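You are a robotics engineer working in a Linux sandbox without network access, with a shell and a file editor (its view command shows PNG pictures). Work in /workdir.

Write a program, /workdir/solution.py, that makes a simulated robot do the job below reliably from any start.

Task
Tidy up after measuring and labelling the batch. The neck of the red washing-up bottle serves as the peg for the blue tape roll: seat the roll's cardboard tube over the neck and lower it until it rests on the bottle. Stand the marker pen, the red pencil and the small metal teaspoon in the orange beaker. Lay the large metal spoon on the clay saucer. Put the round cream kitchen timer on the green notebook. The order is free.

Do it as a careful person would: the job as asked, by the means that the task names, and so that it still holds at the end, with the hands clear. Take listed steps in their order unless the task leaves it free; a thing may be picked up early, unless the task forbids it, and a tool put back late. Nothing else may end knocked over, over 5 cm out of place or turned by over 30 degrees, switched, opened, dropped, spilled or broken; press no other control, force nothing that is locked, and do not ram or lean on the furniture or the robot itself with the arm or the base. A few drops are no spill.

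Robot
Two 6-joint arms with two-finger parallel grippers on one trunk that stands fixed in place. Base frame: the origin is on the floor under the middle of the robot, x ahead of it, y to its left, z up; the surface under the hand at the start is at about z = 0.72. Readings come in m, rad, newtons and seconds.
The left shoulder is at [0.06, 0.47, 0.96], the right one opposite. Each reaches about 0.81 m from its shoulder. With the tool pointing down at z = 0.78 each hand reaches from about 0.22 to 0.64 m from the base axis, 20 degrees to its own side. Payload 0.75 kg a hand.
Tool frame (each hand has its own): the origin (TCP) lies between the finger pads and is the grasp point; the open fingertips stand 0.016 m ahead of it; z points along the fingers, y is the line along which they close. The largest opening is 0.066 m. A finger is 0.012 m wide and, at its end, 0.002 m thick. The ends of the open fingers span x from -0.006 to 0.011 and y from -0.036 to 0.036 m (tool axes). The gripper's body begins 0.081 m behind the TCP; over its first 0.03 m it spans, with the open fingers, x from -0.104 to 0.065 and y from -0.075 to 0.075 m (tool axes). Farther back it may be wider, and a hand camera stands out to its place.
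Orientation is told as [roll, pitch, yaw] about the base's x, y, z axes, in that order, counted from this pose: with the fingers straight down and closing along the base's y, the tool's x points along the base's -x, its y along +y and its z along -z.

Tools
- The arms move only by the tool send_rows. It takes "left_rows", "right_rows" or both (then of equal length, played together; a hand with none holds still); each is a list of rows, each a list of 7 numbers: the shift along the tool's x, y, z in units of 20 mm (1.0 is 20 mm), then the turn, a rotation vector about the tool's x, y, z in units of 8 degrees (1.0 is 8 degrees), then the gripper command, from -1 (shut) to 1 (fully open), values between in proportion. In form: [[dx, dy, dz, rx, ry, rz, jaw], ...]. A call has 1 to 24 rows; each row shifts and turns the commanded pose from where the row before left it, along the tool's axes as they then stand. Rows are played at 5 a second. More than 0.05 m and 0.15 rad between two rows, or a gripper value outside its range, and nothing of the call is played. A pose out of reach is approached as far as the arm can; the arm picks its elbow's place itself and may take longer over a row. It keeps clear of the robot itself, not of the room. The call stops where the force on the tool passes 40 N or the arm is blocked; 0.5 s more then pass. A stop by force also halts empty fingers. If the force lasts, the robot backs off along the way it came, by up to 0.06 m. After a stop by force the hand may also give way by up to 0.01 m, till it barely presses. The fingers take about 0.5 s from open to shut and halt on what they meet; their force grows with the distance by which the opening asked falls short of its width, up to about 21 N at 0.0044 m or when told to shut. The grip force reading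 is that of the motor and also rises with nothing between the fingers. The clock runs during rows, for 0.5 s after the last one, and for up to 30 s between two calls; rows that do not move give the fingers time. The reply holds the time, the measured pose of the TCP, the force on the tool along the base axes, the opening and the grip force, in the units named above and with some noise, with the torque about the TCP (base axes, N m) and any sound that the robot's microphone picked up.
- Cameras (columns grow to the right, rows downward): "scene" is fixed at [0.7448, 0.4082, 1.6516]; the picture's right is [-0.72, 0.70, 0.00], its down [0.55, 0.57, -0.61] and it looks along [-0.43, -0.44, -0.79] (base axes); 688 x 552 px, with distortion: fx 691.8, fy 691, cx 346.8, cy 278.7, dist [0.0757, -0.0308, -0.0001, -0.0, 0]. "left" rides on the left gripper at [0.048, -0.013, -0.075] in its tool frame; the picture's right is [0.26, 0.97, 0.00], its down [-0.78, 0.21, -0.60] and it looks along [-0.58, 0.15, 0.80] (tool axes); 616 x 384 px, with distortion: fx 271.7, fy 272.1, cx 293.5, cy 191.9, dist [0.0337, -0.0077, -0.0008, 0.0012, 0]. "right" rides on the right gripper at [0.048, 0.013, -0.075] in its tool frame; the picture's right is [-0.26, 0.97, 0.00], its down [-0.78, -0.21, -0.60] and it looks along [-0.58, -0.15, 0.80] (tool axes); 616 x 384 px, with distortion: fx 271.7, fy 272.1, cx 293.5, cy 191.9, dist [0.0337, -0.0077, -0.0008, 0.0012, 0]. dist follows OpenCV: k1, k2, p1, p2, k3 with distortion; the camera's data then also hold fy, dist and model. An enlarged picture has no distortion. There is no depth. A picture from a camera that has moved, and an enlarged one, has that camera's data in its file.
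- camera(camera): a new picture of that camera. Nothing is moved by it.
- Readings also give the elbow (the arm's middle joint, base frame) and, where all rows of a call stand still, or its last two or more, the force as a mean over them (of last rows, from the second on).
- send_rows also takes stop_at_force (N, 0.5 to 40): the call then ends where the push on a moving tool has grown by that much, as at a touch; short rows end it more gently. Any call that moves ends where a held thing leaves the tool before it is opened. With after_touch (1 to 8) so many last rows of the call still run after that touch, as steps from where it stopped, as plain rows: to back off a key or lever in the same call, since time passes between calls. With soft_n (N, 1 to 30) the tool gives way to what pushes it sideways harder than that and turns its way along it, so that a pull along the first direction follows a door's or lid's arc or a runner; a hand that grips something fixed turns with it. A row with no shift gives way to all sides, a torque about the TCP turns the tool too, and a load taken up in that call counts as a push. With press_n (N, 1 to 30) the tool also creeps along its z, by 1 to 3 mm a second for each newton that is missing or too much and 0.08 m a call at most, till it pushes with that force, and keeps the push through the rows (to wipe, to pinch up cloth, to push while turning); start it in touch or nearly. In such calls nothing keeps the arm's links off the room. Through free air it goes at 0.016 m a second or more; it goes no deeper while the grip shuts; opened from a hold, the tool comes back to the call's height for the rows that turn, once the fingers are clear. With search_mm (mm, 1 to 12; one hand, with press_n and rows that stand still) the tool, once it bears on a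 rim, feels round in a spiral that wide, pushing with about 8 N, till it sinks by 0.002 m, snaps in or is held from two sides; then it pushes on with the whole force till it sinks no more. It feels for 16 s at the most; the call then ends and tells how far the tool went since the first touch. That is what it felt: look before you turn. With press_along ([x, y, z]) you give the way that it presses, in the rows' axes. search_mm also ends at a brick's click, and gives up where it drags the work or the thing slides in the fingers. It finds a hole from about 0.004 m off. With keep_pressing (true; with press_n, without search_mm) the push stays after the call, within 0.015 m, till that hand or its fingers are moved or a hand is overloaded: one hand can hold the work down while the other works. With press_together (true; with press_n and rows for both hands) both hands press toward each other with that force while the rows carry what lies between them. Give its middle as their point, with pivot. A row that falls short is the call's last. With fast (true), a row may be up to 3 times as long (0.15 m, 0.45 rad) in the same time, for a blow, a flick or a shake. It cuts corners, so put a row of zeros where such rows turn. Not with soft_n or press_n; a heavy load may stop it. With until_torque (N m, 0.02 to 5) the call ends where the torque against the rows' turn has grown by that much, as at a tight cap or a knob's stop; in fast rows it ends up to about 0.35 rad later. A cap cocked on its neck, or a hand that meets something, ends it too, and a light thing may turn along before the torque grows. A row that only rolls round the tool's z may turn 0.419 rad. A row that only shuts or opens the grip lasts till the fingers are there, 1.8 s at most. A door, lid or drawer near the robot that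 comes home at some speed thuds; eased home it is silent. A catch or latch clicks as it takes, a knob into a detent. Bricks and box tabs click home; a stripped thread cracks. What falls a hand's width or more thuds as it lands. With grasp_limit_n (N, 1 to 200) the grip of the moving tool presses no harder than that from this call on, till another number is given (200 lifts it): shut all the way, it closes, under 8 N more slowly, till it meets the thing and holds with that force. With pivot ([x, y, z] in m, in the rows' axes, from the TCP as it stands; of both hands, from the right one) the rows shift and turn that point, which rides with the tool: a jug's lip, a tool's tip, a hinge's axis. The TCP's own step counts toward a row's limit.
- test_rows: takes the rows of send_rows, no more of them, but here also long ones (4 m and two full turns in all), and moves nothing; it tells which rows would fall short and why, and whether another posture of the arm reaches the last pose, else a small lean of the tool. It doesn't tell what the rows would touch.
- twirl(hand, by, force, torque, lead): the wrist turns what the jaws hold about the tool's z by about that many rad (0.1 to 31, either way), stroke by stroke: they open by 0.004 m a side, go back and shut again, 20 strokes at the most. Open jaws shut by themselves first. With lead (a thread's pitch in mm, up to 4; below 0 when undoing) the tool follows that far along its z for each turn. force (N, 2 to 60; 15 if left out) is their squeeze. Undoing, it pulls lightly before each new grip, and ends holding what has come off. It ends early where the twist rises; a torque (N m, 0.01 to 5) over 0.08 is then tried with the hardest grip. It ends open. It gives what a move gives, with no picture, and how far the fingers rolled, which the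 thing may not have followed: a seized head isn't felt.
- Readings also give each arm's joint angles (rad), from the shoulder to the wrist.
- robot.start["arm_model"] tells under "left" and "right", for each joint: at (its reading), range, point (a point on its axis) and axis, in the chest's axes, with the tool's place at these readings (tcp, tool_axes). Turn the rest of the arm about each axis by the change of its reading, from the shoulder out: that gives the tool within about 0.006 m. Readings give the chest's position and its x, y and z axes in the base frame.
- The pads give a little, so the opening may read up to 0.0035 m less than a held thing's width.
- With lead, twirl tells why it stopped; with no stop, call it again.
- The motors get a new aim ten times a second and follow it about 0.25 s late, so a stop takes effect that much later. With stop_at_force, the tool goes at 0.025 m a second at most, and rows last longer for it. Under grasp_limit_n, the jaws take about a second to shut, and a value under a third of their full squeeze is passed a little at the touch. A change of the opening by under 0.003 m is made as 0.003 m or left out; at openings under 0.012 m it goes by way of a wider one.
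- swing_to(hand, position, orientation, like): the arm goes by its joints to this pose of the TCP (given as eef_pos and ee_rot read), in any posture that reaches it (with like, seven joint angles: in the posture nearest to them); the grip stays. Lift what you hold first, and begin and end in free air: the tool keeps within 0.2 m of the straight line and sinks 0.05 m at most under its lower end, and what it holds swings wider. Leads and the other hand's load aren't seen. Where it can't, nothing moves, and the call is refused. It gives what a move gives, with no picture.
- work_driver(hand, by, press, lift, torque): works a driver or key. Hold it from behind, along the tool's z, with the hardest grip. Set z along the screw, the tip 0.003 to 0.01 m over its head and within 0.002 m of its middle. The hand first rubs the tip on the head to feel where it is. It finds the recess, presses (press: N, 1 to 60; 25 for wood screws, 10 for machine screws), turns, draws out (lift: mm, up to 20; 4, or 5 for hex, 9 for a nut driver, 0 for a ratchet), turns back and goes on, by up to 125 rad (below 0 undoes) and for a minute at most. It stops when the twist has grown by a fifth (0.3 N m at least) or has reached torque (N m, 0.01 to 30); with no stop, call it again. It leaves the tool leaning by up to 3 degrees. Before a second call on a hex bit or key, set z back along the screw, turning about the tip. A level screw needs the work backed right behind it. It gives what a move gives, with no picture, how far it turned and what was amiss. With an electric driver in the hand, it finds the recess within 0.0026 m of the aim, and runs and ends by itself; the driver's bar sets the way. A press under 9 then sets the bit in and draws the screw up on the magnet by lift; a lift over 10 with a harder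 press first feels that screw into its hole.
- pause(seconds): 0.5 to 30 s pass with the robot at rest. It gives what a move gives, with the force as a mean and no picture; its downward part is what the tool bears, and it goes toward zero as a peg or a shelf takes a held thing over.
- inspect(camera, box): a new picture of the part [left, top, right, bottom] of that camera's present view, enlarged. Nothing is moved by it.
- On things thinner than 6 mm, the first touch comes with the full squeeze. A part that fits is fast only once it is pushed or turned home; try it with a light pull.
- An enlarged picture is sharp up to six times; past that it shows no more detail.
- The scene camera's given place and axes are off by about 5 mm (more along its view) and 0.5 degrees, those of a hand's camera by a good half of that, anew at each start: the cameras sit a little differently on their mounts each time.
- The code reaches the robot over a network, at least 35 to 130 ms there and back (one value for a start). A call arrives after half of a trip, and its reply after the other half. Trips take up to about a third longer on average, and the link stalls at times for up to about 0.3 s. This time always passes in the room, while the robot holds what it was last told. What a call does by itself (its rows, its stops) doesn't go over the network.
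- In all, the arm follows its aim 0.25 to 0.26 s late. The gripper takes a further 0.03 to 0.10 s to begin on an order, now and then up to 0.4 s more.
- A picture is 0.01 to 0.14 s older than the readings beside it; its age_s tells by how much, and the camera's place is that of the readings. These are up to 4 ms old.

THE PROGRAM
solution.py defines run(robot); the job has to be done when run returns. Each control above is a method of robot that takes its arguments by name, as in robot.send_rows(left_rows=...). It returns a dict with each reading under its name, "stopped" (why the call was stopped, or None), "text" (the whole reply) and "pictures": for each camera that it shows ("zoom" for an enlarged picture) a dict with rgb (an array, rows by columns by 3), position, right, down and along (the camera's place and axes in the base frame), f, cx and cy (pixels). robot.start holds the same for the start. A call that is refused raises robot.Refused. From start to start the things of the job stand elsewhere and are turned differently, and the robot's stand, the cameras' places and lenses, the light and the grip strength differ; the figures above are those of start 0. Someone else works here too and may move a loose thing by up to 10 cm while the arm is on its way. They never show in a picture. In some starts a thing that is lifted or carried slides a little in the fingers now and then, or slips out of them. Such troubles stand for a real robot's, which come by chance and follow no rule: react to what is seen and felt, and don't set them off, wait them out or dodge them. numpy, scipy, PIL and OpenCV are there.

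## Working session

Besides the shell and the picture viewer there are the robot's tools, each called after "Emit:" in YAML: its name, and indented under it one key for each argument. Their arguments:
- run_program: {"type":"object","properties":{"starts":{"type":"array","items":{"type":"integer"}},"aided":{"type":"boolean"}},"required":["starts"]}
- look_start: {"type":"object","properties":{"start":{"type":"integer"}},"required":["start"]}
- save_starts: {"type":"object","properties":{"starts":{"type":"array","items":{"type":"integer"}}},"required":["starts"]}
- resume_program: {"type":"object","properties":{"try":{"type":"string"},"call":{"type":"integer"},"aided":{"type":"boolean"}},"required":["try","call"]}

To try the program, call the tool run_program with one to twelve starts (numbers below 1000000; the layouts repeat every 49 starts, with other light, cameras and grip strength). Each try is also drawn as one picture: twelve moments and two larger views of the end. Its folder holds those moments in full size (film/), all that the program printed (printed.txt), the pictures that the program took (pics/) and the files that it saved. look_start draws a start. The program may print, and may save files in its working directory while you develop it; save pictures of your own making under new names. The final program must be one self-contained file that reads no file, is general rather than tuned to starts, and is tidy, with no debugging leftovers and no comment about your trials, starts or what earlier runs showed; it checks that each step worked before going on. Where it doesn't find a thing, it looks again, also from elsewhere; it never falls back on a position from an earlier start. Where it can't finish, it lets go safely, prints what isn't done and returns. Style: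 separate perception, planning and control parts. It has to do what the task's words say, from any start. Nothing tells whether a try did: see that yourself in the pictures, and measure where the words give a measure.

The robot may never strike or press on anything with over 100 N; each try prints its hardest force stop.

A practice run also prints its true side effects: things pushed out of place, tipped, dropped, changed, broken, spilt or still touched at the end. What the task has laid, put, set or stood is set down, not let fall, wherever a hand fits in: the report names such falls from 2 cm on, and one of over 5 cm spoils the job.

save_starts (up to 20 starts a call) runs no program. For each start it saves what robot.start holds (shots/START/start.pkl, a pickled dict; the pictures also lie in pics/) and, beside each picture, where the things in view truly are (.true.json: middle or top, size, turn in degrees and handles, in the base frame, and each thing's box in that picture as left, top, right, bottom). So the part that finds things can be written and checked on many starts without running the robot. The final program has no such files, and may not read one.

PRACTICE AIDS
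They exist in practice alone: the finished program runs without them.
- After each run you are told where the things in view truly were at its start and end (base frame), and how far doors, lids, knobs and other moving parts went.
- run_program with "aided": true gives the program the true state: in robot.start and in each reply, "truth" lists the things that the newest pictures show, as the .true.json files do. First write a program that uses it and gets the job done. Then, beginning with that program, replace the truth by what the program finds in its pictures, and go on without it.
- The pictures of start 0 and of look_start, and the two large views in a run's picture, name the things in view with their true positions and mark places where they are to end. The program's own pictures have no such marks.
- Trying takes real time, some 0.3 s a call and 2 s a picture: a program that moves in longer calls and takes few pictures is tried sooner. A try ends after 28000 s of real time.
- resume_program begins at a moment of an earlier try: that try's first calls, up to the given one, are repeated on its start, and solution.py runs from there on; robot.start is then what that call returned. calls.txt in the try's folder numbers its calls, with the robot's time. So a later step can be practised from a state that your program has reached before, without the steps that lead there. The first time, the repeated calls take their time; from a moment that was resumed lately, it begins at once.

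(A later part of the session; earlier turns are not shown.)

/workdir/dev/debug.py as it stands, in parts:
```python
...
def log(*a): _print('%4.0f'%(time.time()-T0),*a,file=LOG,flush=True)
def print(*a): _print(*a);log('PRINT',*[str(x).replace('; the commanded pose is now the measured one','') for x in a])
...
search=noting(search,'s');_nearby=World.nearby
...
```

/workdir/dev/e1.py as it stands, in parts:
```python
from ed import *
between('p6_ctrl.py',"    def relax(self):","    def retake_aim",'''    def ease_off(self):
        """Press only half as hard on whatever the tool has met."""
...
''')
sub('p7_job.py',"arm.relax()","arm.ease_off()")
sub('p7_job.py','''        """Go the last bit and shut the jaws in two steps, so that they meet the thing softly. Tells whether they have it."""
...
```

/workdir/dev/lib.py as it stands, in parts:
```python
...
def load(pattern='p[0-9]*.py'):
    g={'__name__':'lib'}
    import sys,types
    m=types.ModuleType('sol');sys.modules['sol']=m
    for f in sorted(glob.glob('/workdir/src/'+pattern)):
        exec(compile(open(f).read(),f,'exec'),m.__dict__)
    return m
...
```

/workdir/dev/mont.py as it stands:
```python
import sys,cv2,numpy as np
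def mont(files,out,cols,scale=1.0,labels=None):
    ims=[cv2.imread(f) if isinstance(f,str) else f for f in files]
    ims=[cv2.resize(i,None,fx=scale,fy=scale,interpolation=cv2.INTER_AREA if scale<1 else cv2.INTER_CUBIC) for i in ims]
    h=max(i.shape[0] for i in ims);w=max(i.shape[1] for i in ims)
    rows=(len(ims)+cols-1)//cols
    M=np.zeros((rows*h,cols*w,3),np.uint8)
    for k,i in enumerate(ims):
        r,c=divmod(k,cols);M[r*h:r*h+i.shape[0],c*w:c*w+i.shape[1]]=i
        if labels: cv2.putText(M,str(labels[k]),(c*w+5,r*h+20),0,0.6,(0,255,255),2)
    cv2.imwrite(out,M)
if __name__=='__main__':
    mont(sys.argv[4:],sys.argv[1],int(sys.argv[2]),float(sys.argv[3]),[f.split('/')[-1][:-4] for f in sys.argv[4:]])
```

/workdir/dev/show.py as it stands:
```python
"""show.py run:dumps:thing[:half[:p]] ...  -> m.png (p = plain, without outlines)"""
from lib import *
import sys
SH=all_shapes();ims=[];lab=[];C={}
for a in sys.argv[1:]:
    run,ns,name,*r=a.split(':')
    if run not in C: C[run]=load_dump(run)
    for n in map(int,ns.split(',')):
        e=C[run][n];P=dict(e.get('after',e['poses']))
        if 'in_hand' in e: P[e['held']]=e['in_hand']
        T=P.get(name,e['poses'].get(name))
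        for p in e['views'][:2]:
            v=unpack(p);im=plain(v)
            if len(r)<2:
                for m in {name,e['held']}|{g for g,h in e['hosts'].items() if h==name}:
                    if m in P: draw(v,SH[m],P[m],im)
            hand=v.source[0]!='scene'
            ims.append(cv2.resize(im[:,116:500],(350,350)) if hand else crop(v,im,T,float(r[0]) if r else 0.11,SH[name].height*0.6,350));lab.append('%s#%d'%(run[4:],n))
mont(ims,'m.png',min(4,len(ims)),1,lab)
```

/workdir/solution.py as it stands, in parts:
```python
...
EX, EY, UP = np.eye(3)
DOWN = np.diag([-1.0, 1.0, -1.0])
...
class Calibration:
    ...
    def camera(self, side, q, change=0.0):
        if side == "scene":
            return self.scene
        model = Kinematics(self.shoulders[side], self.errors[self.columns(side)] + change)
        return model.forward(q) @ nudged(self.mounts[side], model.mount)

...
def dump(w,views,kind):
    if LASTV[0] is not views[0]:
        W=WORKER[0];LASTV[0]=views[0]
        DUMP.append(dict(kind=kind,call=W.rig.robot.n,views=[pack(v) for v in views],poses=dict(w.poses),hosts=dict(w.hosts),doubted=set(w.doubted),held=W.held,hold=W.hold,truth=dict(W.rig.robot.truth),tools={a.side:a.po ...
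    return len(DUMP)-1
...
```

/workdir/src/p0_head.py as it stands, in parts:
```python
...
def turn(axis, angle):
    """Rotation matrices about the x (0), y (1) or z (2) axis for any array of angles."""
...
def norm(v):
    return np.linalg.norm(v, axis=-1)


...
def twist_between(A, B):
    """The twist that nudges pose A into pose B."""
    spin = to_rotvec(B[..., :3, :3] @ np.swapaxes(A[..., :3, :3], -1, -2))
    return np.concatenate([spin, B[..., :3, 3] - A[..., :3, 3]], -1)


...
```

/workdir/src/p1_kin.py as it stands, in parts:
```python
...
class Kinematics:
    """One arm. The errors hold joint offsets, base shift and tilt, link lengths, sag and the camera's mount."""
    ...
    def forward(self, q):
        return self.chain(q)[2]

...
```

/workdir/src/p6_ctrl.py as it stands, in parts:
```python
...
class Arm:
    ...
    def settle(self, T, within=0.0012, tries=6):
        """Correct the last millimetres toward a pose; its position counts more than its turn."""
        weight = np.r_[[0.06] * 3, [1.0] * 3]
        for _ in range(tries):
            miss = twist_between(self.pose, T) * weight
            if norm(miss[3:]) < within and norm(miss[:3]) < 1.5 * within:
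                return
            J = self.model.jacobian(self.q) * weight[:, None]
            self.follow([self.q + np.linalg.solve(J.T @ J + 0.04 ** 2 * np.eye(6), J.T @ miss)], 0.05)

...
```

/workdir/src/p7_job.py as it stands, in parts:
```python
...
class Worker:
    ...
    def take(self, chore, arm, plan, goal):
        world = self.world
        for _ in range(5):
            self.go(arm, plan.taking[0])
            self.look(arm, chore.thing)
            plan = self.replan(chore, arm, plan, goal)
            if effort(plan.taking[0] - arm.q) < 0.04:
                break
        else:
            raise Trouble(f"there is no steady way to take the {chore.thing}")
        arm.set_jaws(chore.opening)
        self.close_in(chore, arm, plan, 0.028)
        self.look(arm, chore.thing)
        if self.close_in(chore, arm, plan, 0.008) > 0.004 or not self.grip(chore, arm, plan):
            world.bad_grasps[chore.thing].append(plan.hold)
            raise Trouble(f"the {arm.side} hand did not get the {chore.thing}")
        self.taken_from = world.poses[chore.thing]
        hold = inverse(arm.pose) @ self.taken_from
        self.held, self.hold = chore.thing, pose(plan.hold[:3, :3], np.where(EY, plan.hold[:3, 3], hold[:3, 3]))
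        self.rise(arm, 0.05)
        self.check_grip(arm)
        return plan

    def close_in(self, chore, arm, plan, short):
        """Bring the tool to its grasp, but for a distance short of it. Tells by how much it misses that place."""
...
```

```bash
cd /workdir/dev; cat > t65.py <<'EOF'
from lib import *
import os,re,sys
R=[];K={'left':Kinematics(np.array([0.06,0.47,0.96])),'right':Kinematics(np.array([0.06,-0.47,0.96]))}
for run in sorted(glob.glob('/workdir/runs/04[1-9]*')):
    if not os.path.exists(run+'/lags.pkl'): continue
    L={e['call']:e for e in pickle.load(open(run+'/lags.pkl','rb'))};th=None
    for l in open(run+'/log.txt'):
        m=re.search(r'PLAN (\w+) +(\w+) ([\d.]+) \[(.*)\]',l)
        if m: th=m.group(1);g=np.array(m.group(4).split(),float)
        m=re.search(r'shut call (\d+) w ([\d.]+) tcp (.*),(-?\d+)',l)
        if m and th==sys.argv[1]:
            c=int(m.group(1));R.append((g[1],os.path.basename(run)[4:],'g',g,'w',m.group(2),'z',m.group(4),'Fz',[L[k]['F'][2] for k in range(c-3,c+1) if k in L],'dz %.1f'%(1000*(K[L[c]['side']].forward(L[c]['q'])-K[L[c]['side']].forward(L[c-3]['q']))[2,3])))
R.sort(key=lambda r:abs(r[0]-0.5))
for r in R[:8]+R[-14:]: print(*r[1:])
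print(len(R))
EOF
python t65.py teaspoon; python show.py 046_start105:22,23,27,28:teaspoon:0.1
```

```text
start118 g [0.63 0.5  0.41] w 8.1 z 16 Fz [9.1, 8.6, 7.7, 8.5] dz 0.0
start108 g [0.49 0.5  0.13] w 8.4 z 17 Fz [20.0, 8.6, 6.6, 5.5] dz 0.4
start99 g [0.48 0.5  0.  ] w 8.4 z 16 Fz [13.4, 11.3, 9.9, 9.2] dz 0.3
start22 g [0.5  0.49 0.22] w 8.3 z 17 Fz [20.1, 10.0, 6.5, 5.4] dz 0.2
start103 g [0.62 0.51 0.4 ] w 8.1 z 15 Fz [5.6, 5.5, 4.5, 5.0] dz -0.5
start104 g [0.6  0.49 0.38] w 8.0 z 16 Fz [10.3, 7.0, 5.9, 6.0] dz -0.0
start109 g [0.61 0.51 0.45] w 8.0 z 16 Fz [9.0, 8.4, 8.6, 10.7] dz -0.0
start110 g [0.74 0.49 0.04] w 8.2 z 15 Fz [9.1, 7.6, 5.9, 5.7] dz 0.0
start58 g [0.72 0.56 0.03] w 8.2 z 14 Fz [10.1, 8.6, 7.2, 7.5] dz -0.1
start3 g [0.52 0.43 0.31] w 8.2 z 15 Fz [15.6, 6.7, 5.4, 3.5] dz 0.0
start100 g [0.27 0.43 0.01] w 1.7 z 17 Fz [5.4, 6.9, 7.9, 5.0] dz -0.3
start121 g [0.77 0.43 0.21] w 8.3 z 18 Fz [10.0, 10.2, 8.2, 8.2] dz -0.1
start57 g [0.36 0.34 0.  ] w 8.3 z 15 Fz [7.3, 6.5, 6.5, 6.6] dz -0.3
start2 g [0.28 0.34 0.  ] w 8.3 z 18 Fz [13.1, 8.6, 6.5, 4.9] dz 0.3
start57 g [0.38 0.29 0.02] w 8.3 z 15 Fz [9.6, 7.1, 3.2, 5.2] dz -0.3
start106 g [0.37 0.29 0.  ] w 8.3 z 16 Fz [9.4, 7.9, 5.1, 6.7] dz 0.0
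start57 g [0.38 0.27 0.  ] w 8.3 z 16 Fz [12.6, 7.5, 4.7, 4.4] dz -0.5
start111 g [0.3  0.75 0.01] w 8.0 z 17 Fz [11.0, 6.4, 7.4, 7.0] dz -0.3
start105 g [0.21 0.23 0.  ] w 8.2 z 17 Fz [13.4, 13.2, 15.7, 10.5] dz -0.1
start105 g [0.61 0.13 0.4 ] w 0.0 z 18 Fz [7.6, 5.3, 4.5, 6.0] dz 1.5
start56 g [0.61 0.12 0.35] w 8.0 z 16 Fz [8.6, 6.9, 5.1, 6.9] dz -0.5
start105 g [0.36 0.09 0.  ] w 0.0 z 17 Fz [9.0, 6.4, 3.5, 4.1] dz 0.8
39
```

View /workdir/dev/m.png

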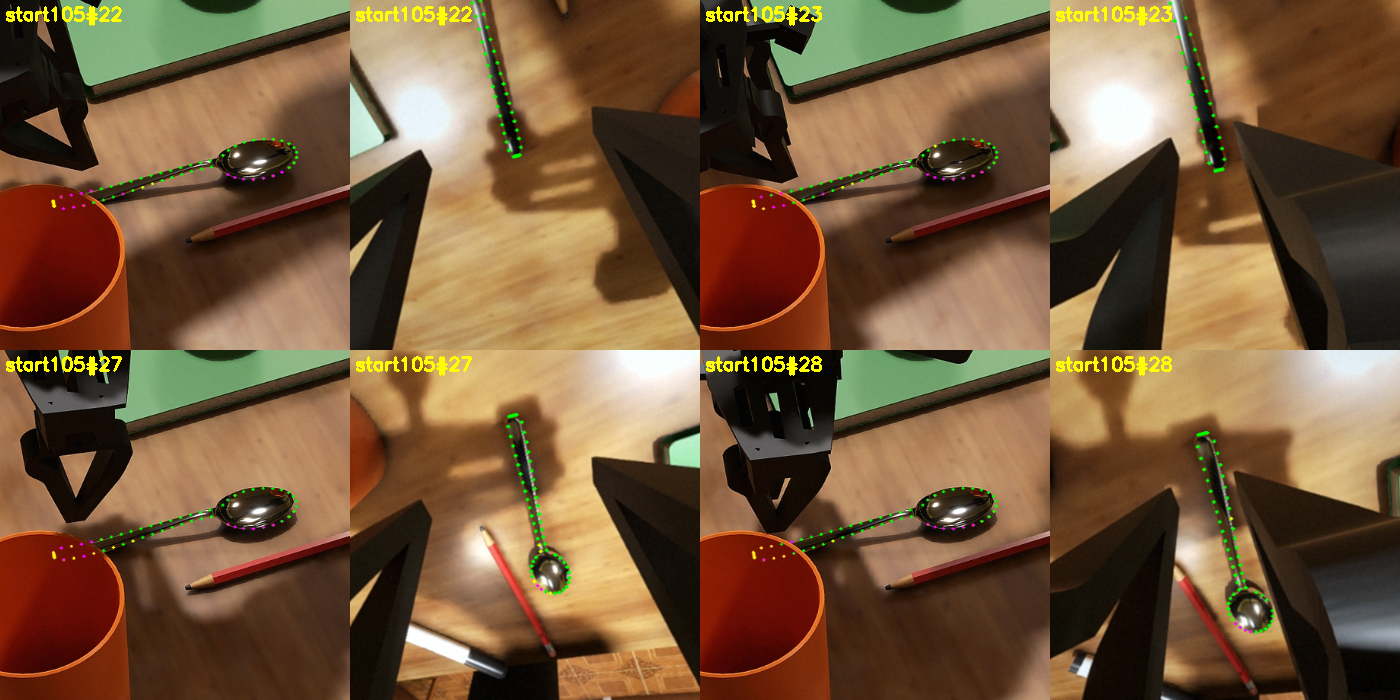

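```bash
cd /workdir/dev; cat > t60.py <<'EOF'
from lib import *
import sys
run,side,a,b=sys.argv[1:5]
L=pickle.load(open('/workdir/runs/%s/lags.pkl'%run,'rb'))
K=Kinematics(np.array([0.06,-0.47 if side=='right' else 0.47,0.96]))
for e in L:
    if e['side']==side and int(a)<=e['call']<=int(b):
        print(e['call'],len(e['aims']),'aim',np.round(K.forward(e['aims'][-1])[:3,3]*1000),'at',np.round(K.forward(e['q'])[:3,3]*1000),'F',e['F'],'STOP' if e['stopped'] else '',np.round(e['q'],2),'lag',np.round(1000*(e['q']-e['aims'][-1])),'w %.0f'%(1000*e['w']))
EOF
python t60.py 046_start99 right 424 446; echo; python t60.py 043_start57 right 212 232
```

```text
425 26 aim [320. -41. 806.] at [318. -47. 798.] F [-8.2, -13.1, 4.5]  [ 1.01  0.68  1.45  0.03  0.98 -2.22] lag [-3.  9. 12. -3. -2.  5.] w 66
428 2 aim [320. -41. 806.] at [318. -46. 798.] F [-5.5, -10.9, 2.8]  [ 1.01  0.68  1.45  0.03  0.98 -2.22] lag [-2.  9. 12. -4. -4.  4.] w 24
429 4 aim [316. -45. 772.] at [315. -48. 769.] F [1.3, 1.9, 5.7]  [ 1.02  0.73  1.47  0.03  0.92 -2.22] lag [-1.  3.  5. -4.  1.  2.] w 24
430 1 aim [319. -39. 774.] at [315. -46. 766.] F [-8.0, -12.9, 5.4]  [ 1.02  0.74  1.46  0.04  0.91 -2.23] lag [-2.  4. 20.  3. -5. -2.] w 24
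431 1 aim [325. -37. 796.] at [315. -46. 768.] F [1.3, 3.0, -9.1]  [ 1.02  0.73  1.46  0.04  0.91 -2.23] lag [  5.  47.  19.   1. -11.  -2.] w 24
434 3 aim [322. -42. 754.] at [317. -46. 749.] F [-5.9, -7.5, 4.9]  [ 1.02  0.77  1.46  0.03  0.87 -2.22] lag [ 4.  1. 17. -1. -3. -5.] w 24
435 1 aim [321. -42. 752.] at [317. -46. 746.] F [-10.2, -13.1, 4.3]  [ 1.01  0.78  1.46  0.03  0.87 -2.22] lag [ 3.  6. 13.  0. -3. -4.] w 24
436 1 aim [322. -37. 773.] at [317. -47. 748.] F [10.4, 15.4, -8.6]  [ 1.02  0.77  1.46  0.03  0.87 -2.22] lag [-0. 46.  8. -3. -3.  1.] w 24
437 1 aim [317. -44. 751.] at [317. -47. 749.] F [-0.1, 0.2, 4.7]  [ 1.02  0.77  1.46  0.03  0.87 -2.22] lag [-1.  1.  8. -3. -3.  1.] w 24
438 1 aim [316. -44. 750.] at [316. -48. 745.] F [-6.4, -12.0, 3.9]  [ 1.02  0.78  1.46  0.03  0.87 -2.21] lag [-2.  5.  9. -3. -4.  2.] w 24
439 1 aim [321. -36. 773.] at [315. -48. 745.] F [2.3, 3.6, -8.1]  [ 1.02  0.78  1.46  0.04  0.88 -2.21] lag [-2. 52.  8.  1.  2.  3.] w 24
440 1 aim [325. -31. 779.] at [317. -44. 751.] F [0.4, 0.0, -7.8]  [ 1.02  0.77  1.46  0.04  0.87 -2.22] lag [-2. 47. 17.  3. -0. -7.] w 24
441 5 aim [322. -35. 819.] at [317. -44. 792.] F [4.6, 5.2, -9.4]  [ 1.02  0.69  1.45  0.03  0.96 -2.22] lag [ -2.  45.  16.  -1. -10.  -1.] w 24
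443 26 aim [ 196. -472. 1082.] at [ 199. -473. 1080.] F [8.0, 2.4, 7.2]  [-0.03 -0.9   2.2   0.    1.6  -0.03] lag [-24.  18.  -1.   8.  -7. -31.] w 24
444 2 aim [ 196. -472. 1082.] at [ 198. -473. 1080.] F [6.0, -1.4, 4.3]  [-0.02 -0.9   2.2  -0.    1.61 -0.01] lag [-17.  16.  -0.   4.  -2. -15.] w 66

212 5 aim [ 527. -110.  808.] at [ 522. -110.  801.] F [-20.1, -15.4, 1.1]  [ 0.67  0.93  0.95 -0.04  1.14  1.08] lag [ 3.  7. 10.  3.  0. -5.] w 66
215 2 aim [ 527. -110.  808.] at [ 523. -111.  801.] F [-19.7, -14.3, 1.9]  [ 0.67  0.94  0.94 -0.04  1.15  1.08] lag [ 2. 12. -1.  2.  9. -1.] w 24
216 4 aim [ 523. -108.  771.] at [ 523. -110.  767.] F [3.8, 2.3, 4.6]  [ 0.67  0.99  0.96 -0.04  1.08  1.08] lag [ -2.  12. -11.   2.  13.  -6.] w 24
219 3 aim [ 523. -108.  752.] at [ 521. -110.  747.] F [4.4, 3.3, 4.5]  [ 0.68  1.02  0.97 -0.04  1.03  1.1 ] lag [-1. 11. -3.  1.  7.  1.] w 24
220 1 aim [534. -99. 785.] at [ 523. -109.  749.] F [1.2, 0.1, -8.7]  [ 0.67  1.02  0.97 -0.04  1.02  1.1 ] lag [-1. 54. 14.  0.  1.  0.] w 24
221 1 aim [ 526. -106.  757.] at [ 523. -108.  750.] F [-14.7, -12.1, 4.7]  [ 0.68  1.02  0.96 -0.04  1.03  1.1 ] lag [1. 8. 6. 1. 3. 2.] w 24
222 1 aim [ 526. -110.  753.] at [ 522. -109.  748.] F [2.9, 4.6, 4.4]  [ 0.68  1.02  0.97 -0.04  1.03  1.1 ] lag [ 5.  6.  6.  0. -4.  2.] w 24
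223 1 aim [ 527. -110.  753.] at [ 522. -110.  746.] F [2.1, 3.0, 3.5]  [ 0.67  1.02  0.98 -0.04  1.02  1.1 ] lag [ 5.  6. 12.  1. -5.  0.] w 24
224 1 aim [ 536. -103.  785.] at [ 525. -109.  751.] F [-2.7, -1.9, -7.1]  [ 0.67  1.02  0.96 -0.04  1.03  1.1 ] lag [ 3. 52.  7.  1.  4.  0.] w 24
225 1 aim [ 523. -110.  750.] at [ 520. -113.  744.] F [5.3, 3.5, 3.9]  [ 0.67  1.02  0.98 -0.04  1.02  1.1 ] lag [-2.  4. 13.  1. -7.  1.] w 24
226 4 aim [ 533. -102.  822.] at [ 524. -109.  785.] F [0.7, -0.9, -7.7]  [ 0.67  0.96  0.95 -0.05  1.1   1.1 ] lag [ 0. 63. -2. -0.  9.  1.] w 24
227 4 aim [486. -76. 915.] at [485. -77. 884.] F [19.7, 17.0, -3.5]  [0.74 0.74 1.03 0.02 1.17 1.06] lag [ 0. 58. -7. -1. -2.  5.] w 24
228 9 aim [ 421. -258. 1078.] at [ 425. -252. 1062.] F [13.7, 10.2, 4.0]  [ 0.6   0.13  1.41 -0.14  1.47  0.75] lag [ 2. 43. -7.  6.  0. -2.] w 24
229 9 aim [ 352. -398. 1113.] at [ 356. -397. 1105.] F [12.6, 3.2, 7.9]  [ 0.22 -0.34  1.79  0.03  1.44  0.37] lag [ 1. 27. -1.  0.  4.  3.] w 24
230 4 aim [ 288. -439. 1117.] at [ 293. -438. 1111.] F [10.8, 2.8, 6.0]  [ 0.14 -0.58  1.95  0.    1.49  0.22] lag [-3. 24. -1.  5. -6. -3.] w 24
231 4 aim [ 231. -459. 1100.] at [ 233. -459. 1099.] F [8.9, 3.0, 6.2]  [ 0.05 -0.78  2.09  0.01  1.57  0.09] lag [-1. 17. -6.  3.  2. -2.] w 24
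232 2 aim [ 196. -472. 1080.] at [ 199. -472. 1079.] F [8.7, 1.3, 6.3]  [-0.01 -0.9   2.2  -0.    1.6  -0.01] lag [-10.  16.  -3.   7.  -3. -10.] w 24
```

```bash
cd /workdir; python - <<'EOF'
def rep(f,a,b):
    p='/workdir/src/'+f; s=open(p).read(); assert s.count(a)==1,(f,a,s.count(a)); open(p,'w').write(s.replace(a,b))
rep('p6_ctrl.py','''        """Correct the last millimetres toward a pose; its position counts more than its turn."""
        weight = np.r_[[0.06] * 3, [1.0] * 3]
        for _ in range(tries):
            miss = twist_between(self.pose, T) * weight
            if norm(miss[3:]) < within and norm(miss[:3]) < 1.5 * within:
''','''        """Correct the last millimetres toward a pose, asking less with each try. Its position counts more than its turn."""
        weight = np.r_[[0.06] * 3, [1.0] * 3]
        for allowed in within + 0.0003 * np.arange(tries):
            miss = twist_between(self.pose, T) * weight
            if norm(miss[3:]) < allowed and norm(miss[:3]) < 1.5 * allowed:
''')
rep('p7_job.py','self.close_in(chore, arm, plan, 0.008) > 0.004','self.close_in(chore, arm, plan, 0.008) > 0.006')
EOF
grep -B6 -A4 PRINT runs/046_start120/log.txt | cut -c1-140; cd dev; python show.py 042_start57:4:timer:0.1 044_start102:4:timer:0.1 046_start119:8:timer:0.1 046_start99:12:timer:0.1
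```

```text
  38    retake left moved -0,-0,-0
 236 PLAN timer  right 0.3 [0.89 0.65 0.45]
 265    shut call 95 w 60.9 tcp 511,-229,25
 268    take call 96 w 60.5 true 515,-234,37 yaw 25.0 tilt 1 
 272 PRINT the right arm was stopped: stopped in row 10 (right hand): the held thing left the tool
 276    retake right moved -1,-0,-1
 290   #4 track timer here 0.07/0.6 other 0.96 by 98 at 480,-326,0 yaw 0 moved 97.9  true 480,-328,17 yaw -11.0 tilt 0
 330   #5 refine timer s 0.85/2.4 at 479,-325,0 yaw 0 moved 1.0  
 332 PLAN timer  right 0.3 [0.8  0.64 0.  ]
```

View /workdir/dev/m.png

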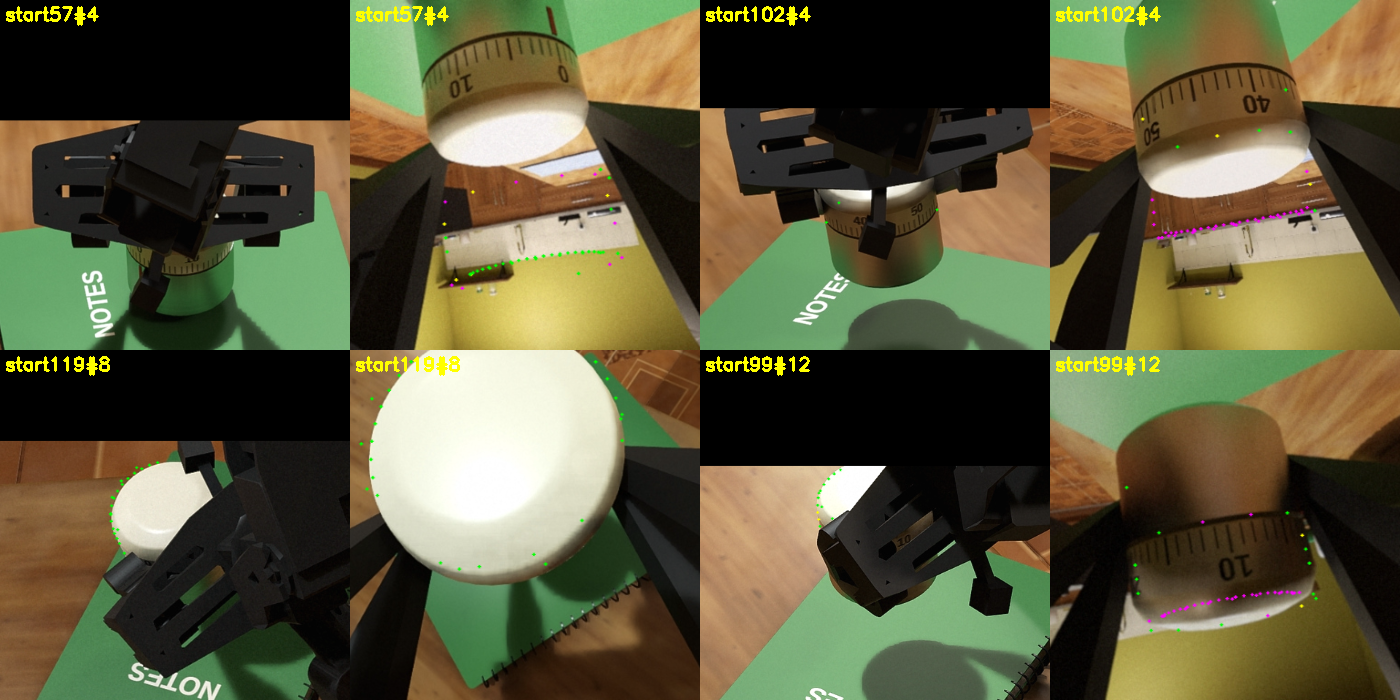

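```bash
cd /workdir; cat src/p[0-6]*.py > solution.py; cat >> solution.py <<'EOF'
import pickle
def run(robot):
    r=robot.pause(seconds=0.5);r['pictures']=pickle.load(open('/workdir/shots/0/start.pkl','rb'))['pictures'] if False else None
    out=[]
    def pic(): out.append(robot.camera(camera='right')['pictures']['right'])
    R=Rotation.from_euler('xyz',r['right_ee_rot']).as_matrix()@DOWN
    def up(mm,jaw):
        n=int(abs(mm)/10)+1;v=R.T@UP*mm/20/n
        robot.send_rows(right_rows=[[*v,0,0,0,jaw]]*n+[[0,0,0,0,0,0,jaw]])
    pic();up(70,-1);pic();up(-70,-1);up(0,1);up(36,1);up(0,-1);up(34,-1);pic();up(-34,-1);up(0,1);up(14,1);up(0,-1);up(20,-1);pic()
    pickle.dump(out,open('probe.pkl','wb'))
EOF
```

```text
(no output)
```

Emit:
resume_program:
  try: "046_start119"
  call: 124

```text
start 119: the program ran to its end; ended at 243 s after 16 calls; force stops 0; side effects: timer/top is still touched; picture: runs/047_start119/film.png
truly, at the start (base frame, m): kitchen timer middle [0.524, -0.406, 0.737], turned 99.0 degrees; notebook middle [0.318, -0.439, 0.726], turned -111.0 degrees; spoon middle [0.223, -0.028, 0.729], turned -87.0 degrees; plant saucer middle [0.42, 0.19, 0.734], turned -90.0 degrees; marker pen middle [0.482, -0.083, 0.729], turned -103.0 degrees; orange beaker middle [0.577, -0.145, 0.778], turned 19.0 degrees; pencil middle [0.295, -0.145, 0.724], turned -179.0 degrees; teaspoon middle [0.328, -0.248, 0.727], turned -30.0 degrees; masking tape middle [0.358, 0.019, 0.732], turned 158.0 degrees; washing-up liquid middle [0.579, -0.009, 0.832], turned -82.0 degrees; dial middle [0.524, -0.406, 0.768], turned to 0.0 degrees (shut 0.0, open 355.0); white bottle cap middle [0.731, -0.357, 1.099], turned -46.0 degrees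; big vinegar bottle middle [0.731, -0.357, 0.913], turned -46.0 degrees
truly, at the end (base frame, m): kitchen timer middle [0.529, -0.361, 0.754], turned 84.0 degrees; notebook middle [0.318, -0.439, 0.726], turned -111.0 degrees; spoon middle [0.223, -0.028, 0.729], turned -87.0 degrees; plant saucer middle [0.42, 0.19, 0.734], turned -90.0 degrees; marker pen middle [0.482, -0.083, 0.729], turned -103.0 degrees; orange beaker middle [0.577, -0.145, 0.778], turned 19.0 degrees; pencil middle [0.295, -0.145, 0.724], turned -179.0 degrees; teaspoon middle [0.328, -0.248, 0.727], turned -30.0 degrees; masking tape middle [0.358, 0.019, 0.732], turned 158.0 degrees; washing-up liquid middle [0.579, -0.009, 0.832], turned -82.0 degrees; dial middle [0.529, -0.361, 0.784], turned to 0.7 degrees (shut 0.0, open 355.0); big vinegar bottle middle [0.731, -0.357, 0.913], turned -46.0 degrees; steel basin middle [0.7, -0.65, 0.773], turned -90.0 degrees; white bottle cap middle [0.731, -0.357, 1.099], turned -46.0 degrees
truly, parts that move: dial turns from 0 (shut) to 355 (open) degrees: 0 at the start, 0 to 0.7 on the way, 0.7 at the end
```

Emit:
resume_program:
  try: "046_start99"
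  call: 187

```text
start 99: the program ran to its end; ended at 314 s after 16 calls; force stops 0; side effects: timer/top is still touched; picture: runs/048_start99/film.png
truly, at the start (base frame, m): kitchen timer middle [0.533, -0.183, 0.737], turned 143.0 degrees; notebook middle [0.307, -0.311, 0.726], turned -62.0 degrees; spoon middle [0.237, 0.1, 0.729], turned -78.0 degrees; plant saucer middle [0.42, 0.34, 0.734], turned -90.0 degrees; marker pen middle [0.418, 0.051, 0.729], turned 11.0 degrees; orange beaker middle [0.579, 0.025, 0.778], turned 36.0 degrees; pencil middle [0.366, -0.04, 0.724], turned 7.0 degrees; teaspoon middle [0.322, -0.116, 0.727], turned 15.0 degrees; masking tape middle [0.383, 0.179, 0.732], turned -11.0 degrees; washing-up liquid middle [0.591, 0.235, 0.832], turned -136.0 degrees; dial middle [0.533, -0.183, 0.768], turned to 0.0 degrees (shut 0.0, open 355.0)
truly, at the end (base frame, m): kitchen timer middle [0.428, -0.138, 0.749], turned 176.0 degrees; notebook middle [0.307, -0.311, 0.726], turned -62.0 degrees; spoon middle [0.237, 0.1, 0.729], turned -78.0 degrees; plant saucer middle [0.42, 0.34, 0.734], turned -90.0 degrees; marker pen middle [0.418, 0.051, 0.729], turned 11.0 degrees; orange beaker middle [0.579, 0.025, 0.778], turned 36.0 degrees; pencil middle [0.366, -0.04, 0.724], turned 7.0 degrees; teaspoon middle [0.322, -0.116, 0.727], turned 15.0 degrees; masking tape middle [0.383, 0.179, 0.732], turned -11.0 degrees; washing-up liquid middle [0.591, 0.235, 0.832], turned -136.0 degrees; dial middle [0.428, -0.138, 0.78], turned to 1.0 degrees (shut 0.0, open 355.0); big vinegar bottle middle [0.731, -0.207, 0.913], turned -46.0 degrees
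truly, parts that move: dial turns from 0 (shut) to 355 (open) degrees: 0 at the start, 0 to 3.8 on the way, 1 at the end
```

```bash
cd /workdir && ls && cat build.sh && wc -l src/*.py && ls runs | tail -20
```

```text
__pycache__
build.sh
dev
pics
runs
shots
solution.py
src
start0
#!/bin/bash
cd /workdir; cat src/p[0-9]*.py "$@" > solution.py; python -m py_compile solution.py && wc -l solution.py
   181 src/p0_head.py
   101 src/p1_kin.py
   341 src/p2_view.py
   339 src/p3_find.py
   187 src/p3_world.py
   132 src/p4_space.py
   329 src/p5_plan.py
   200 src/p6_ctrl.py
   303 src/p7_job.py
  2113 total
044_start110
044_start98
045_start111
045_start112
045_start113
045_start114
045_start115
045_start116
045_start117
045_start118
046_start100
046_start105
046_start107
046_start108
046_start119
046_start120
046_start121
046_start99
047_start119
048_start99
```

```bash
cd /workdir && cat src/p7_job.py
```

```text
# ======================================================================================
# The job
# ======================================================================================

PARK = np.array([0, -0.9, 2.2, 0, 1.6, 0])


class Worker:
    """Looks, plans and moves, one chore and one arm at a time, and checks each step."""

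    ROUNDS, ATTEMPTS = 3, 5

    def __init__(self, robot):
        self.rig, self.world, self.chores = Rig(robot), World(), all_chores()
        self.arms = list(self.rig.arms.values())
        self.held, self.hold, self.taken_from = None, None, None
        self.tours, self.backdrop = 0, None

    # ---------------------------------------------------------------- moving

    def space(self, arm, extra=()):
        load = carried(self.hold, self.world.shapes[self.held].balls) if self.held else NO_BALLS
        return Space(arm.side, arm.model, self.world.obstacles(arm.side, [self.held]) + list(extra), arm.opening, load)

    def go(self, arm, q, extra=()):
        if arm.adrift:
            with tolerated():
                arm.retake_aim()
        for corner in self.space(arm, extra).route(arm.q, q):
            arm.follow([corner], 0.2 if self.held else 0.3)

    def slide(self, arm, poses, speed):
        """Take the tool straight from pose to pose."""
        path = [arm.q]
        for T in poses:
            path += list(line(arm.model, path[-1], T))
        arm.follow(path[1:], speed)

    def rise(self, arm, height):
        self.slide(arm, [shift(UP * height) @ arm.pose], 0.08)

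    def park(self, arm):
        """Out of the way and out of the scene camera's sight, with the jaws open."""
        other = next(each for each in self.arms if each is not arm)
        for attempt in range(3):
            with tolerated():
                if attempt:
                    self.rise(arm, 0.04)
                if effort(arm.q - PARK) > 0.05:
                    self.go(arm, PARK, as_prisms(other.balls()[::2]))
                if arm.jaw < 1:
                    arm.set_jaws(FULL_OPENING)
                return
        raise Trouble(f"the {arm.side} arm cannot get out of the way")

    # ---------------------------------------------------------------- looking

    def table_view(self):
        area = raster((0.17, -0.62), (0.78, 0.45), 0.02).reshape(-1, 3)
        self.backdrop = self.rig.scene_view(np.vstack([area, area[area[:, 0] > 0.45] + UP * 0.22]), 3)
        return self.backdrop

    def tour(self, arm, targets, count, calibrating=False):
        """Hand pictures that show the targets from close by or, while calibrating, teach most about the arm."""
        self.tours += 1
        postures, sharpness = lookouts(self.space(arm), self.rig.lenses[arm.side], targets, self.tours)
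        views, wanted = [], np.ones(len(targets))
        for k in range(count):
            if not sharpness.any():
                break
            worth = -0.25 * effort(postures - arm.q)
            if calibrating:
                worth += np.log(np.minimum((sharpness > 0).sum(1), 200) + 1) * (1.2 if k < 3 else 0.7)
                worth += np.log(self.rig.calibration.doubt(arm.side, postures))
            else:
                worth += np.log(sharpness @ wanted + 1e-6)
                wanted *= 1 - sharpness[worth.argmax()]
            q, eyes = postures[worth.argmax()], self.rig.calibration.camera(arm.side, postures)[:, :3, 3]
            apart = (effort(postures - q) if calibrating else norm(eyes - eyes[worth.argmax()])) > 0.12
            postures, sharpness = postures[apart], sharpness[apart]
            with tolerated():
                self.go(arm, q)
                views.append(self.rig.hand_view(arm))
        self.park(arm)
        return views

    def explore(self):
        """Find everything, and learn where the hands truly are."""
        rig, world = self.rig, self.world
        for arm in self.arms:
            self.park(arm)
        before = self.table_view()
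        world.survey([before], world.things)
        rig.grain = GrainMap(before)
        for name in world.poses:
            rig.grain.leave_out(corners_of(world.solids(name)))
        grain = rig.grain.points[::25, ::25][rig.grain.seen[::25, ::25]]
        views = [view for arm in self.arms for view in self.tour(arm, grain, 8, calibrating=True)]
        self.world = world = World()
        world.survey([before] + views, world.shapes)
        world.survey([self.table_view()], world.things)
        self.seek(world.shapes)
        world.unexplored.clear()

    def seek(self, names):
        """Look from several sides at those of these things that are little known, and sweep the table for missing ones."""
        views = self.make_sure(names)
        missing = [name for name in names if not self.world.knows(name)]
        if missing:
            table = raster((0.2, -0.6), (0.7, 0.42), 0.03).reshape(-1, 3)
            views += [view for arm in self.arms for view in self.tour(arm, table, 6)]
            self.world.survey([self.table_view()] + views, missing)
            self.make_sure(missing)

    def make_sure(self, names):
        world, views = self.world, []
        for name in names:
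            if world.knows(name) and name not in BYSTANDERS and len(world.witnesses[name]) < 3:
                arm = self.rig.arms["left" if world.poses[name][1, 3] > 0 else "right"]
                views += self.tour(arm, corners_of(world.solids(name))[::6], 3)
                world.refine(name, [self.table_view()] + views)
        return views

    def look(self, arm, name, at_load=False):
        """Look closely at a thing and, if asked, at how the hand holds its load. Tells how far the thing has moved."""
        world, before = self.world, self.world.poses[name]
        points = np.vstack([before[:3, 3] + circle(12) * 0.15, corners_of(world.solids(name)), arm.pose[:3, 3] + UP * 0.04])
        for _ in range(2):
            hand, scene = self.rig.hand_view(arm), self.rig.scene_view(points)
            if at_load:
                views = world.unobscured(self.held, [scene.since(self.backdrop), hand.colour_blind()], name)
                self.hold = search_in_hand(world.shapes[self.held], views, arm.pose, self.hold)
            if self.held:
                world.poses[self.held] = arm.pose @ self.hold
            if name == self.held:
                return 0.0
            world.track(name, [scene, hand], follow=self.held is not None)
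            if world.knows(name):
                return displacement(world.shapes[name], before, world.poses[name])
        raise Trouble(f"the {name} is not where it was")

    # ---------------------------------------------------------------- taking and setting down

    def replan(self, chore, arm, plan, goal):
        """The plan as it fits the newest look, or a new one if it has become much worse."""
        planner = Planner(self.world, chore, arm, goal)
        kept = planner.plan(plan.genes, self.hold)
        if kept.cost < min(plan.cost + 2, HOPELESS):
            return replace(kept, cost=plan.cost)
        plan = cheapest([planner], self.hold)
        if plan is None:
            raise Trouble(f"the {arm.side} arm has no way to move the {chore.thing}")
        return plan

    def take(self, chore, arm, plan, goal):
        world = self.world
        for _ in range(5):
            self.go(arm, plan.taking[0])
            self.look(arm, chore.thing)
            plan = self.replan(chore, arm, plan, goal)
            if effort(plan.taking[0] - arm.q) < 0.04:
                break
        else:
            raise Trouble(f"there is no steady way to take the {chore.thing}")
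        arm.set_jaws(chore.opening)
        self.close_in(chore, arm, plan, 0.028)
        self.look(arm, chore.thing)
        if self.close_in(chore, arm, plan, 0.008) > 0.006 or not self.grip(chore, arm, plan):
            world.bad_grasps[chore.thing].append(plan.hold)
            raise Trouble(f"the {arm.side} hand did not get the {chore.thing}")
        self.taken_from = world.poses[chore.thing]
        hold = inverse(arm.pose) @ self.taken_from
        self.held, self.hold = chore.thing, pose(plan.hold[:3, :3], np.where(EY, plan.hold[:3, 3], hold[:3, 3]))
        self.rise(arm, 0.05)
        self.check_grip(arm)
        return plan

    def close_in(self, chore, arm, plan, short):
        """Bring the tool to its grasp, but for a distance short of it. Tells by how much it misses that place."""
        grasp = self.world.poses[chore.thing] @ inverse(plan.hold)
        T = shift(unit(chore.approach(grasp)) * short) @ grasp
        self.slide(arm, [T], 0.06)
        if short > 0:
            arm.settle(T)
        return norm(arm.pose[:3, 3] - T[:3, 3])

    def grip(self, chore, arm, plan):
        """Go the last bit, deeper after a miss, and shut the jaws in two steps. Tells whether they have the thing."""
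        misses = min(len(self.world.bad_grasps[chore.thing]), 2)
        self.close_in(chore, arm, plan, -chore.dive * (1 + misses / 2))
        arm.ease_off()
        arm.set_jaws(chore.widths[1])
        arm.set_jaws(0)
        return chore.widths[0] < arm.opening < chore.widths[1]

    def check_grip(self, arm):
        """The jaws tell whether the load is still there, and whether a flat handle has rolled over in them."""
        if arm.opening < EMPTY:
            raise Trouble(f"the {self.held} has slipped out of the grip")
        if arm.opening < 0.0035:
            self.hold = rolled_flat(self.world.shapes[self.held], self.hold)

    def set_down(self, chore, arm, plan, goal):
        world, watched = self.world, chore.host if goal is None else chore.thing
        for _ in range(6):
            plan = self.replan(chore, arm, plan, goal)
            self.go(arm, plan.setting[0])
            self.check_grip(arm)
            world.poses[self.held] = arm.pose @ self.hold
            moved = self.look(arm, watched, at_load=True) > 0.006
            plan = self.replan(chore, arm, plan, goal)
            if moved or effort(plan.setting[0] - arm.q) > 0.04:
                continue
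            *way, final, first, second = arm.model.forward(plan.setting)
            self.slide(arm, way[:1], 0.06)
            arm.settle(way[0], 0.002)
            self.slide(arm, way[1:], 0.08)
            arm.settle(way[-1], 0.002, 3)
            self.check_grip(arm)
            if self.look(arm, watched) < chore.play:
                break
            self.slide(arm, way[::-1], 0.08)
        else:
            raise Trouble(f"the {watched} does not stay in place")
        first, second = shift(UP * arm.lower(final)) @ [first, second]
        self.check_grip(arm)
        if goal is None:
            world.suppose_on(chore.thing, chore.host, chore.rests(inverse(world.poses[chore.host]) @ arm.pose @ self.hold))
        else:
            world.suppose(chore.thing, goal)
        self.held = self.hold = None
        arm.set_jaws(chore.loosened)
        self.slide(arm, [first], 0.06)
        arm.settle(first, 0.005, 2)
        self.slide(arm, [second], 0.08)

    def back_off(self, arm):
        """Straight up, till the load is above whatever it is in or on."""
        height = 0.04
        if self.held:
            space, balls = self.space(arm), carried(arm.pose @ self.hold, self.world.shapes[self.held].balls)
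            heights = np.arange(0.02, 0.16, 0.01)
            beside = np.vstack([np.zeros(3), circle(8) * 0.02])
            gaps = space.gap(carried(shift(beside + heights[:, None, None] * UP), balls)).min(1)
            height = heights[np.argmax(gaps > 0.005)]
        self.rise(arm, height)

    def recover(self, chore, arm):
        """What is still in the grip goes to its host by another way, or else back onto the table. Then the hand lets go."""
        goals = [None, None, self.taken_from, *free_places(self.world, chore.thing, 6)] if self.held else []
        while self.held and arm.opening > EMPTY and goals:
            goal = goals.pop(0)
            with tolerated():
                self.back_off(arm)
                plan = cheapest([Planner(self.world, chore, arm, goal)], self.hold)
                if plan and (goal is not None or self.world.knows(chore.host)):
                    return self.set_down(chore, arm, plan, goal)
        if self.held:
            self.world.suppose(self.held, self.taken_from)
            self.held = self.hold = None
        if arm.opening < chore.loosened:
            arm.set_jaws(chore.loosened)
        self.back_off(arm)

    # ---------------------------------------------------------------- the whole

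    def attempt(self, chore):
        """One move of a thing, and a look at what came of it."""
        self.seek([chore.host, chore.thing])
        for name in (chore.host, chore.thing):
            if not self.world.knows(name):
                raise Impasse(f"the {name} is not to be seen")
        if self.world.done(chore):
            return
        plan, goal = next_move(self.world, chore, self.arms)
        arm = self.rig.arms[plan.side]
        try:
            self.set_down(chore, arm, self.take(chore, arm, plan, goal), goal)
        except Trouble as trouble:
            print(trouble)
            with tolerated():
                self.recover(chore, arm)
        self.park(arm)
        self.world.survey([self.table_view()], self.world.things)

    def work(self):
        self.explore()
        for chore in self.chores * self.ROUNDS:
            with tolerated(Impasse):
                for _ in range(self.ATTEMPTS):
                    if not self.world.done(chore):
                        self.attempt(chore)


def run(robot):
    worker = Worker(robot)
    with tolerated():
        worker.work()
    for chore in worker.chores:
        if not worker.world.done(chore):
            print(f"not done: the {chore.thing} is not known to be on or in the {chore.host}")
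```

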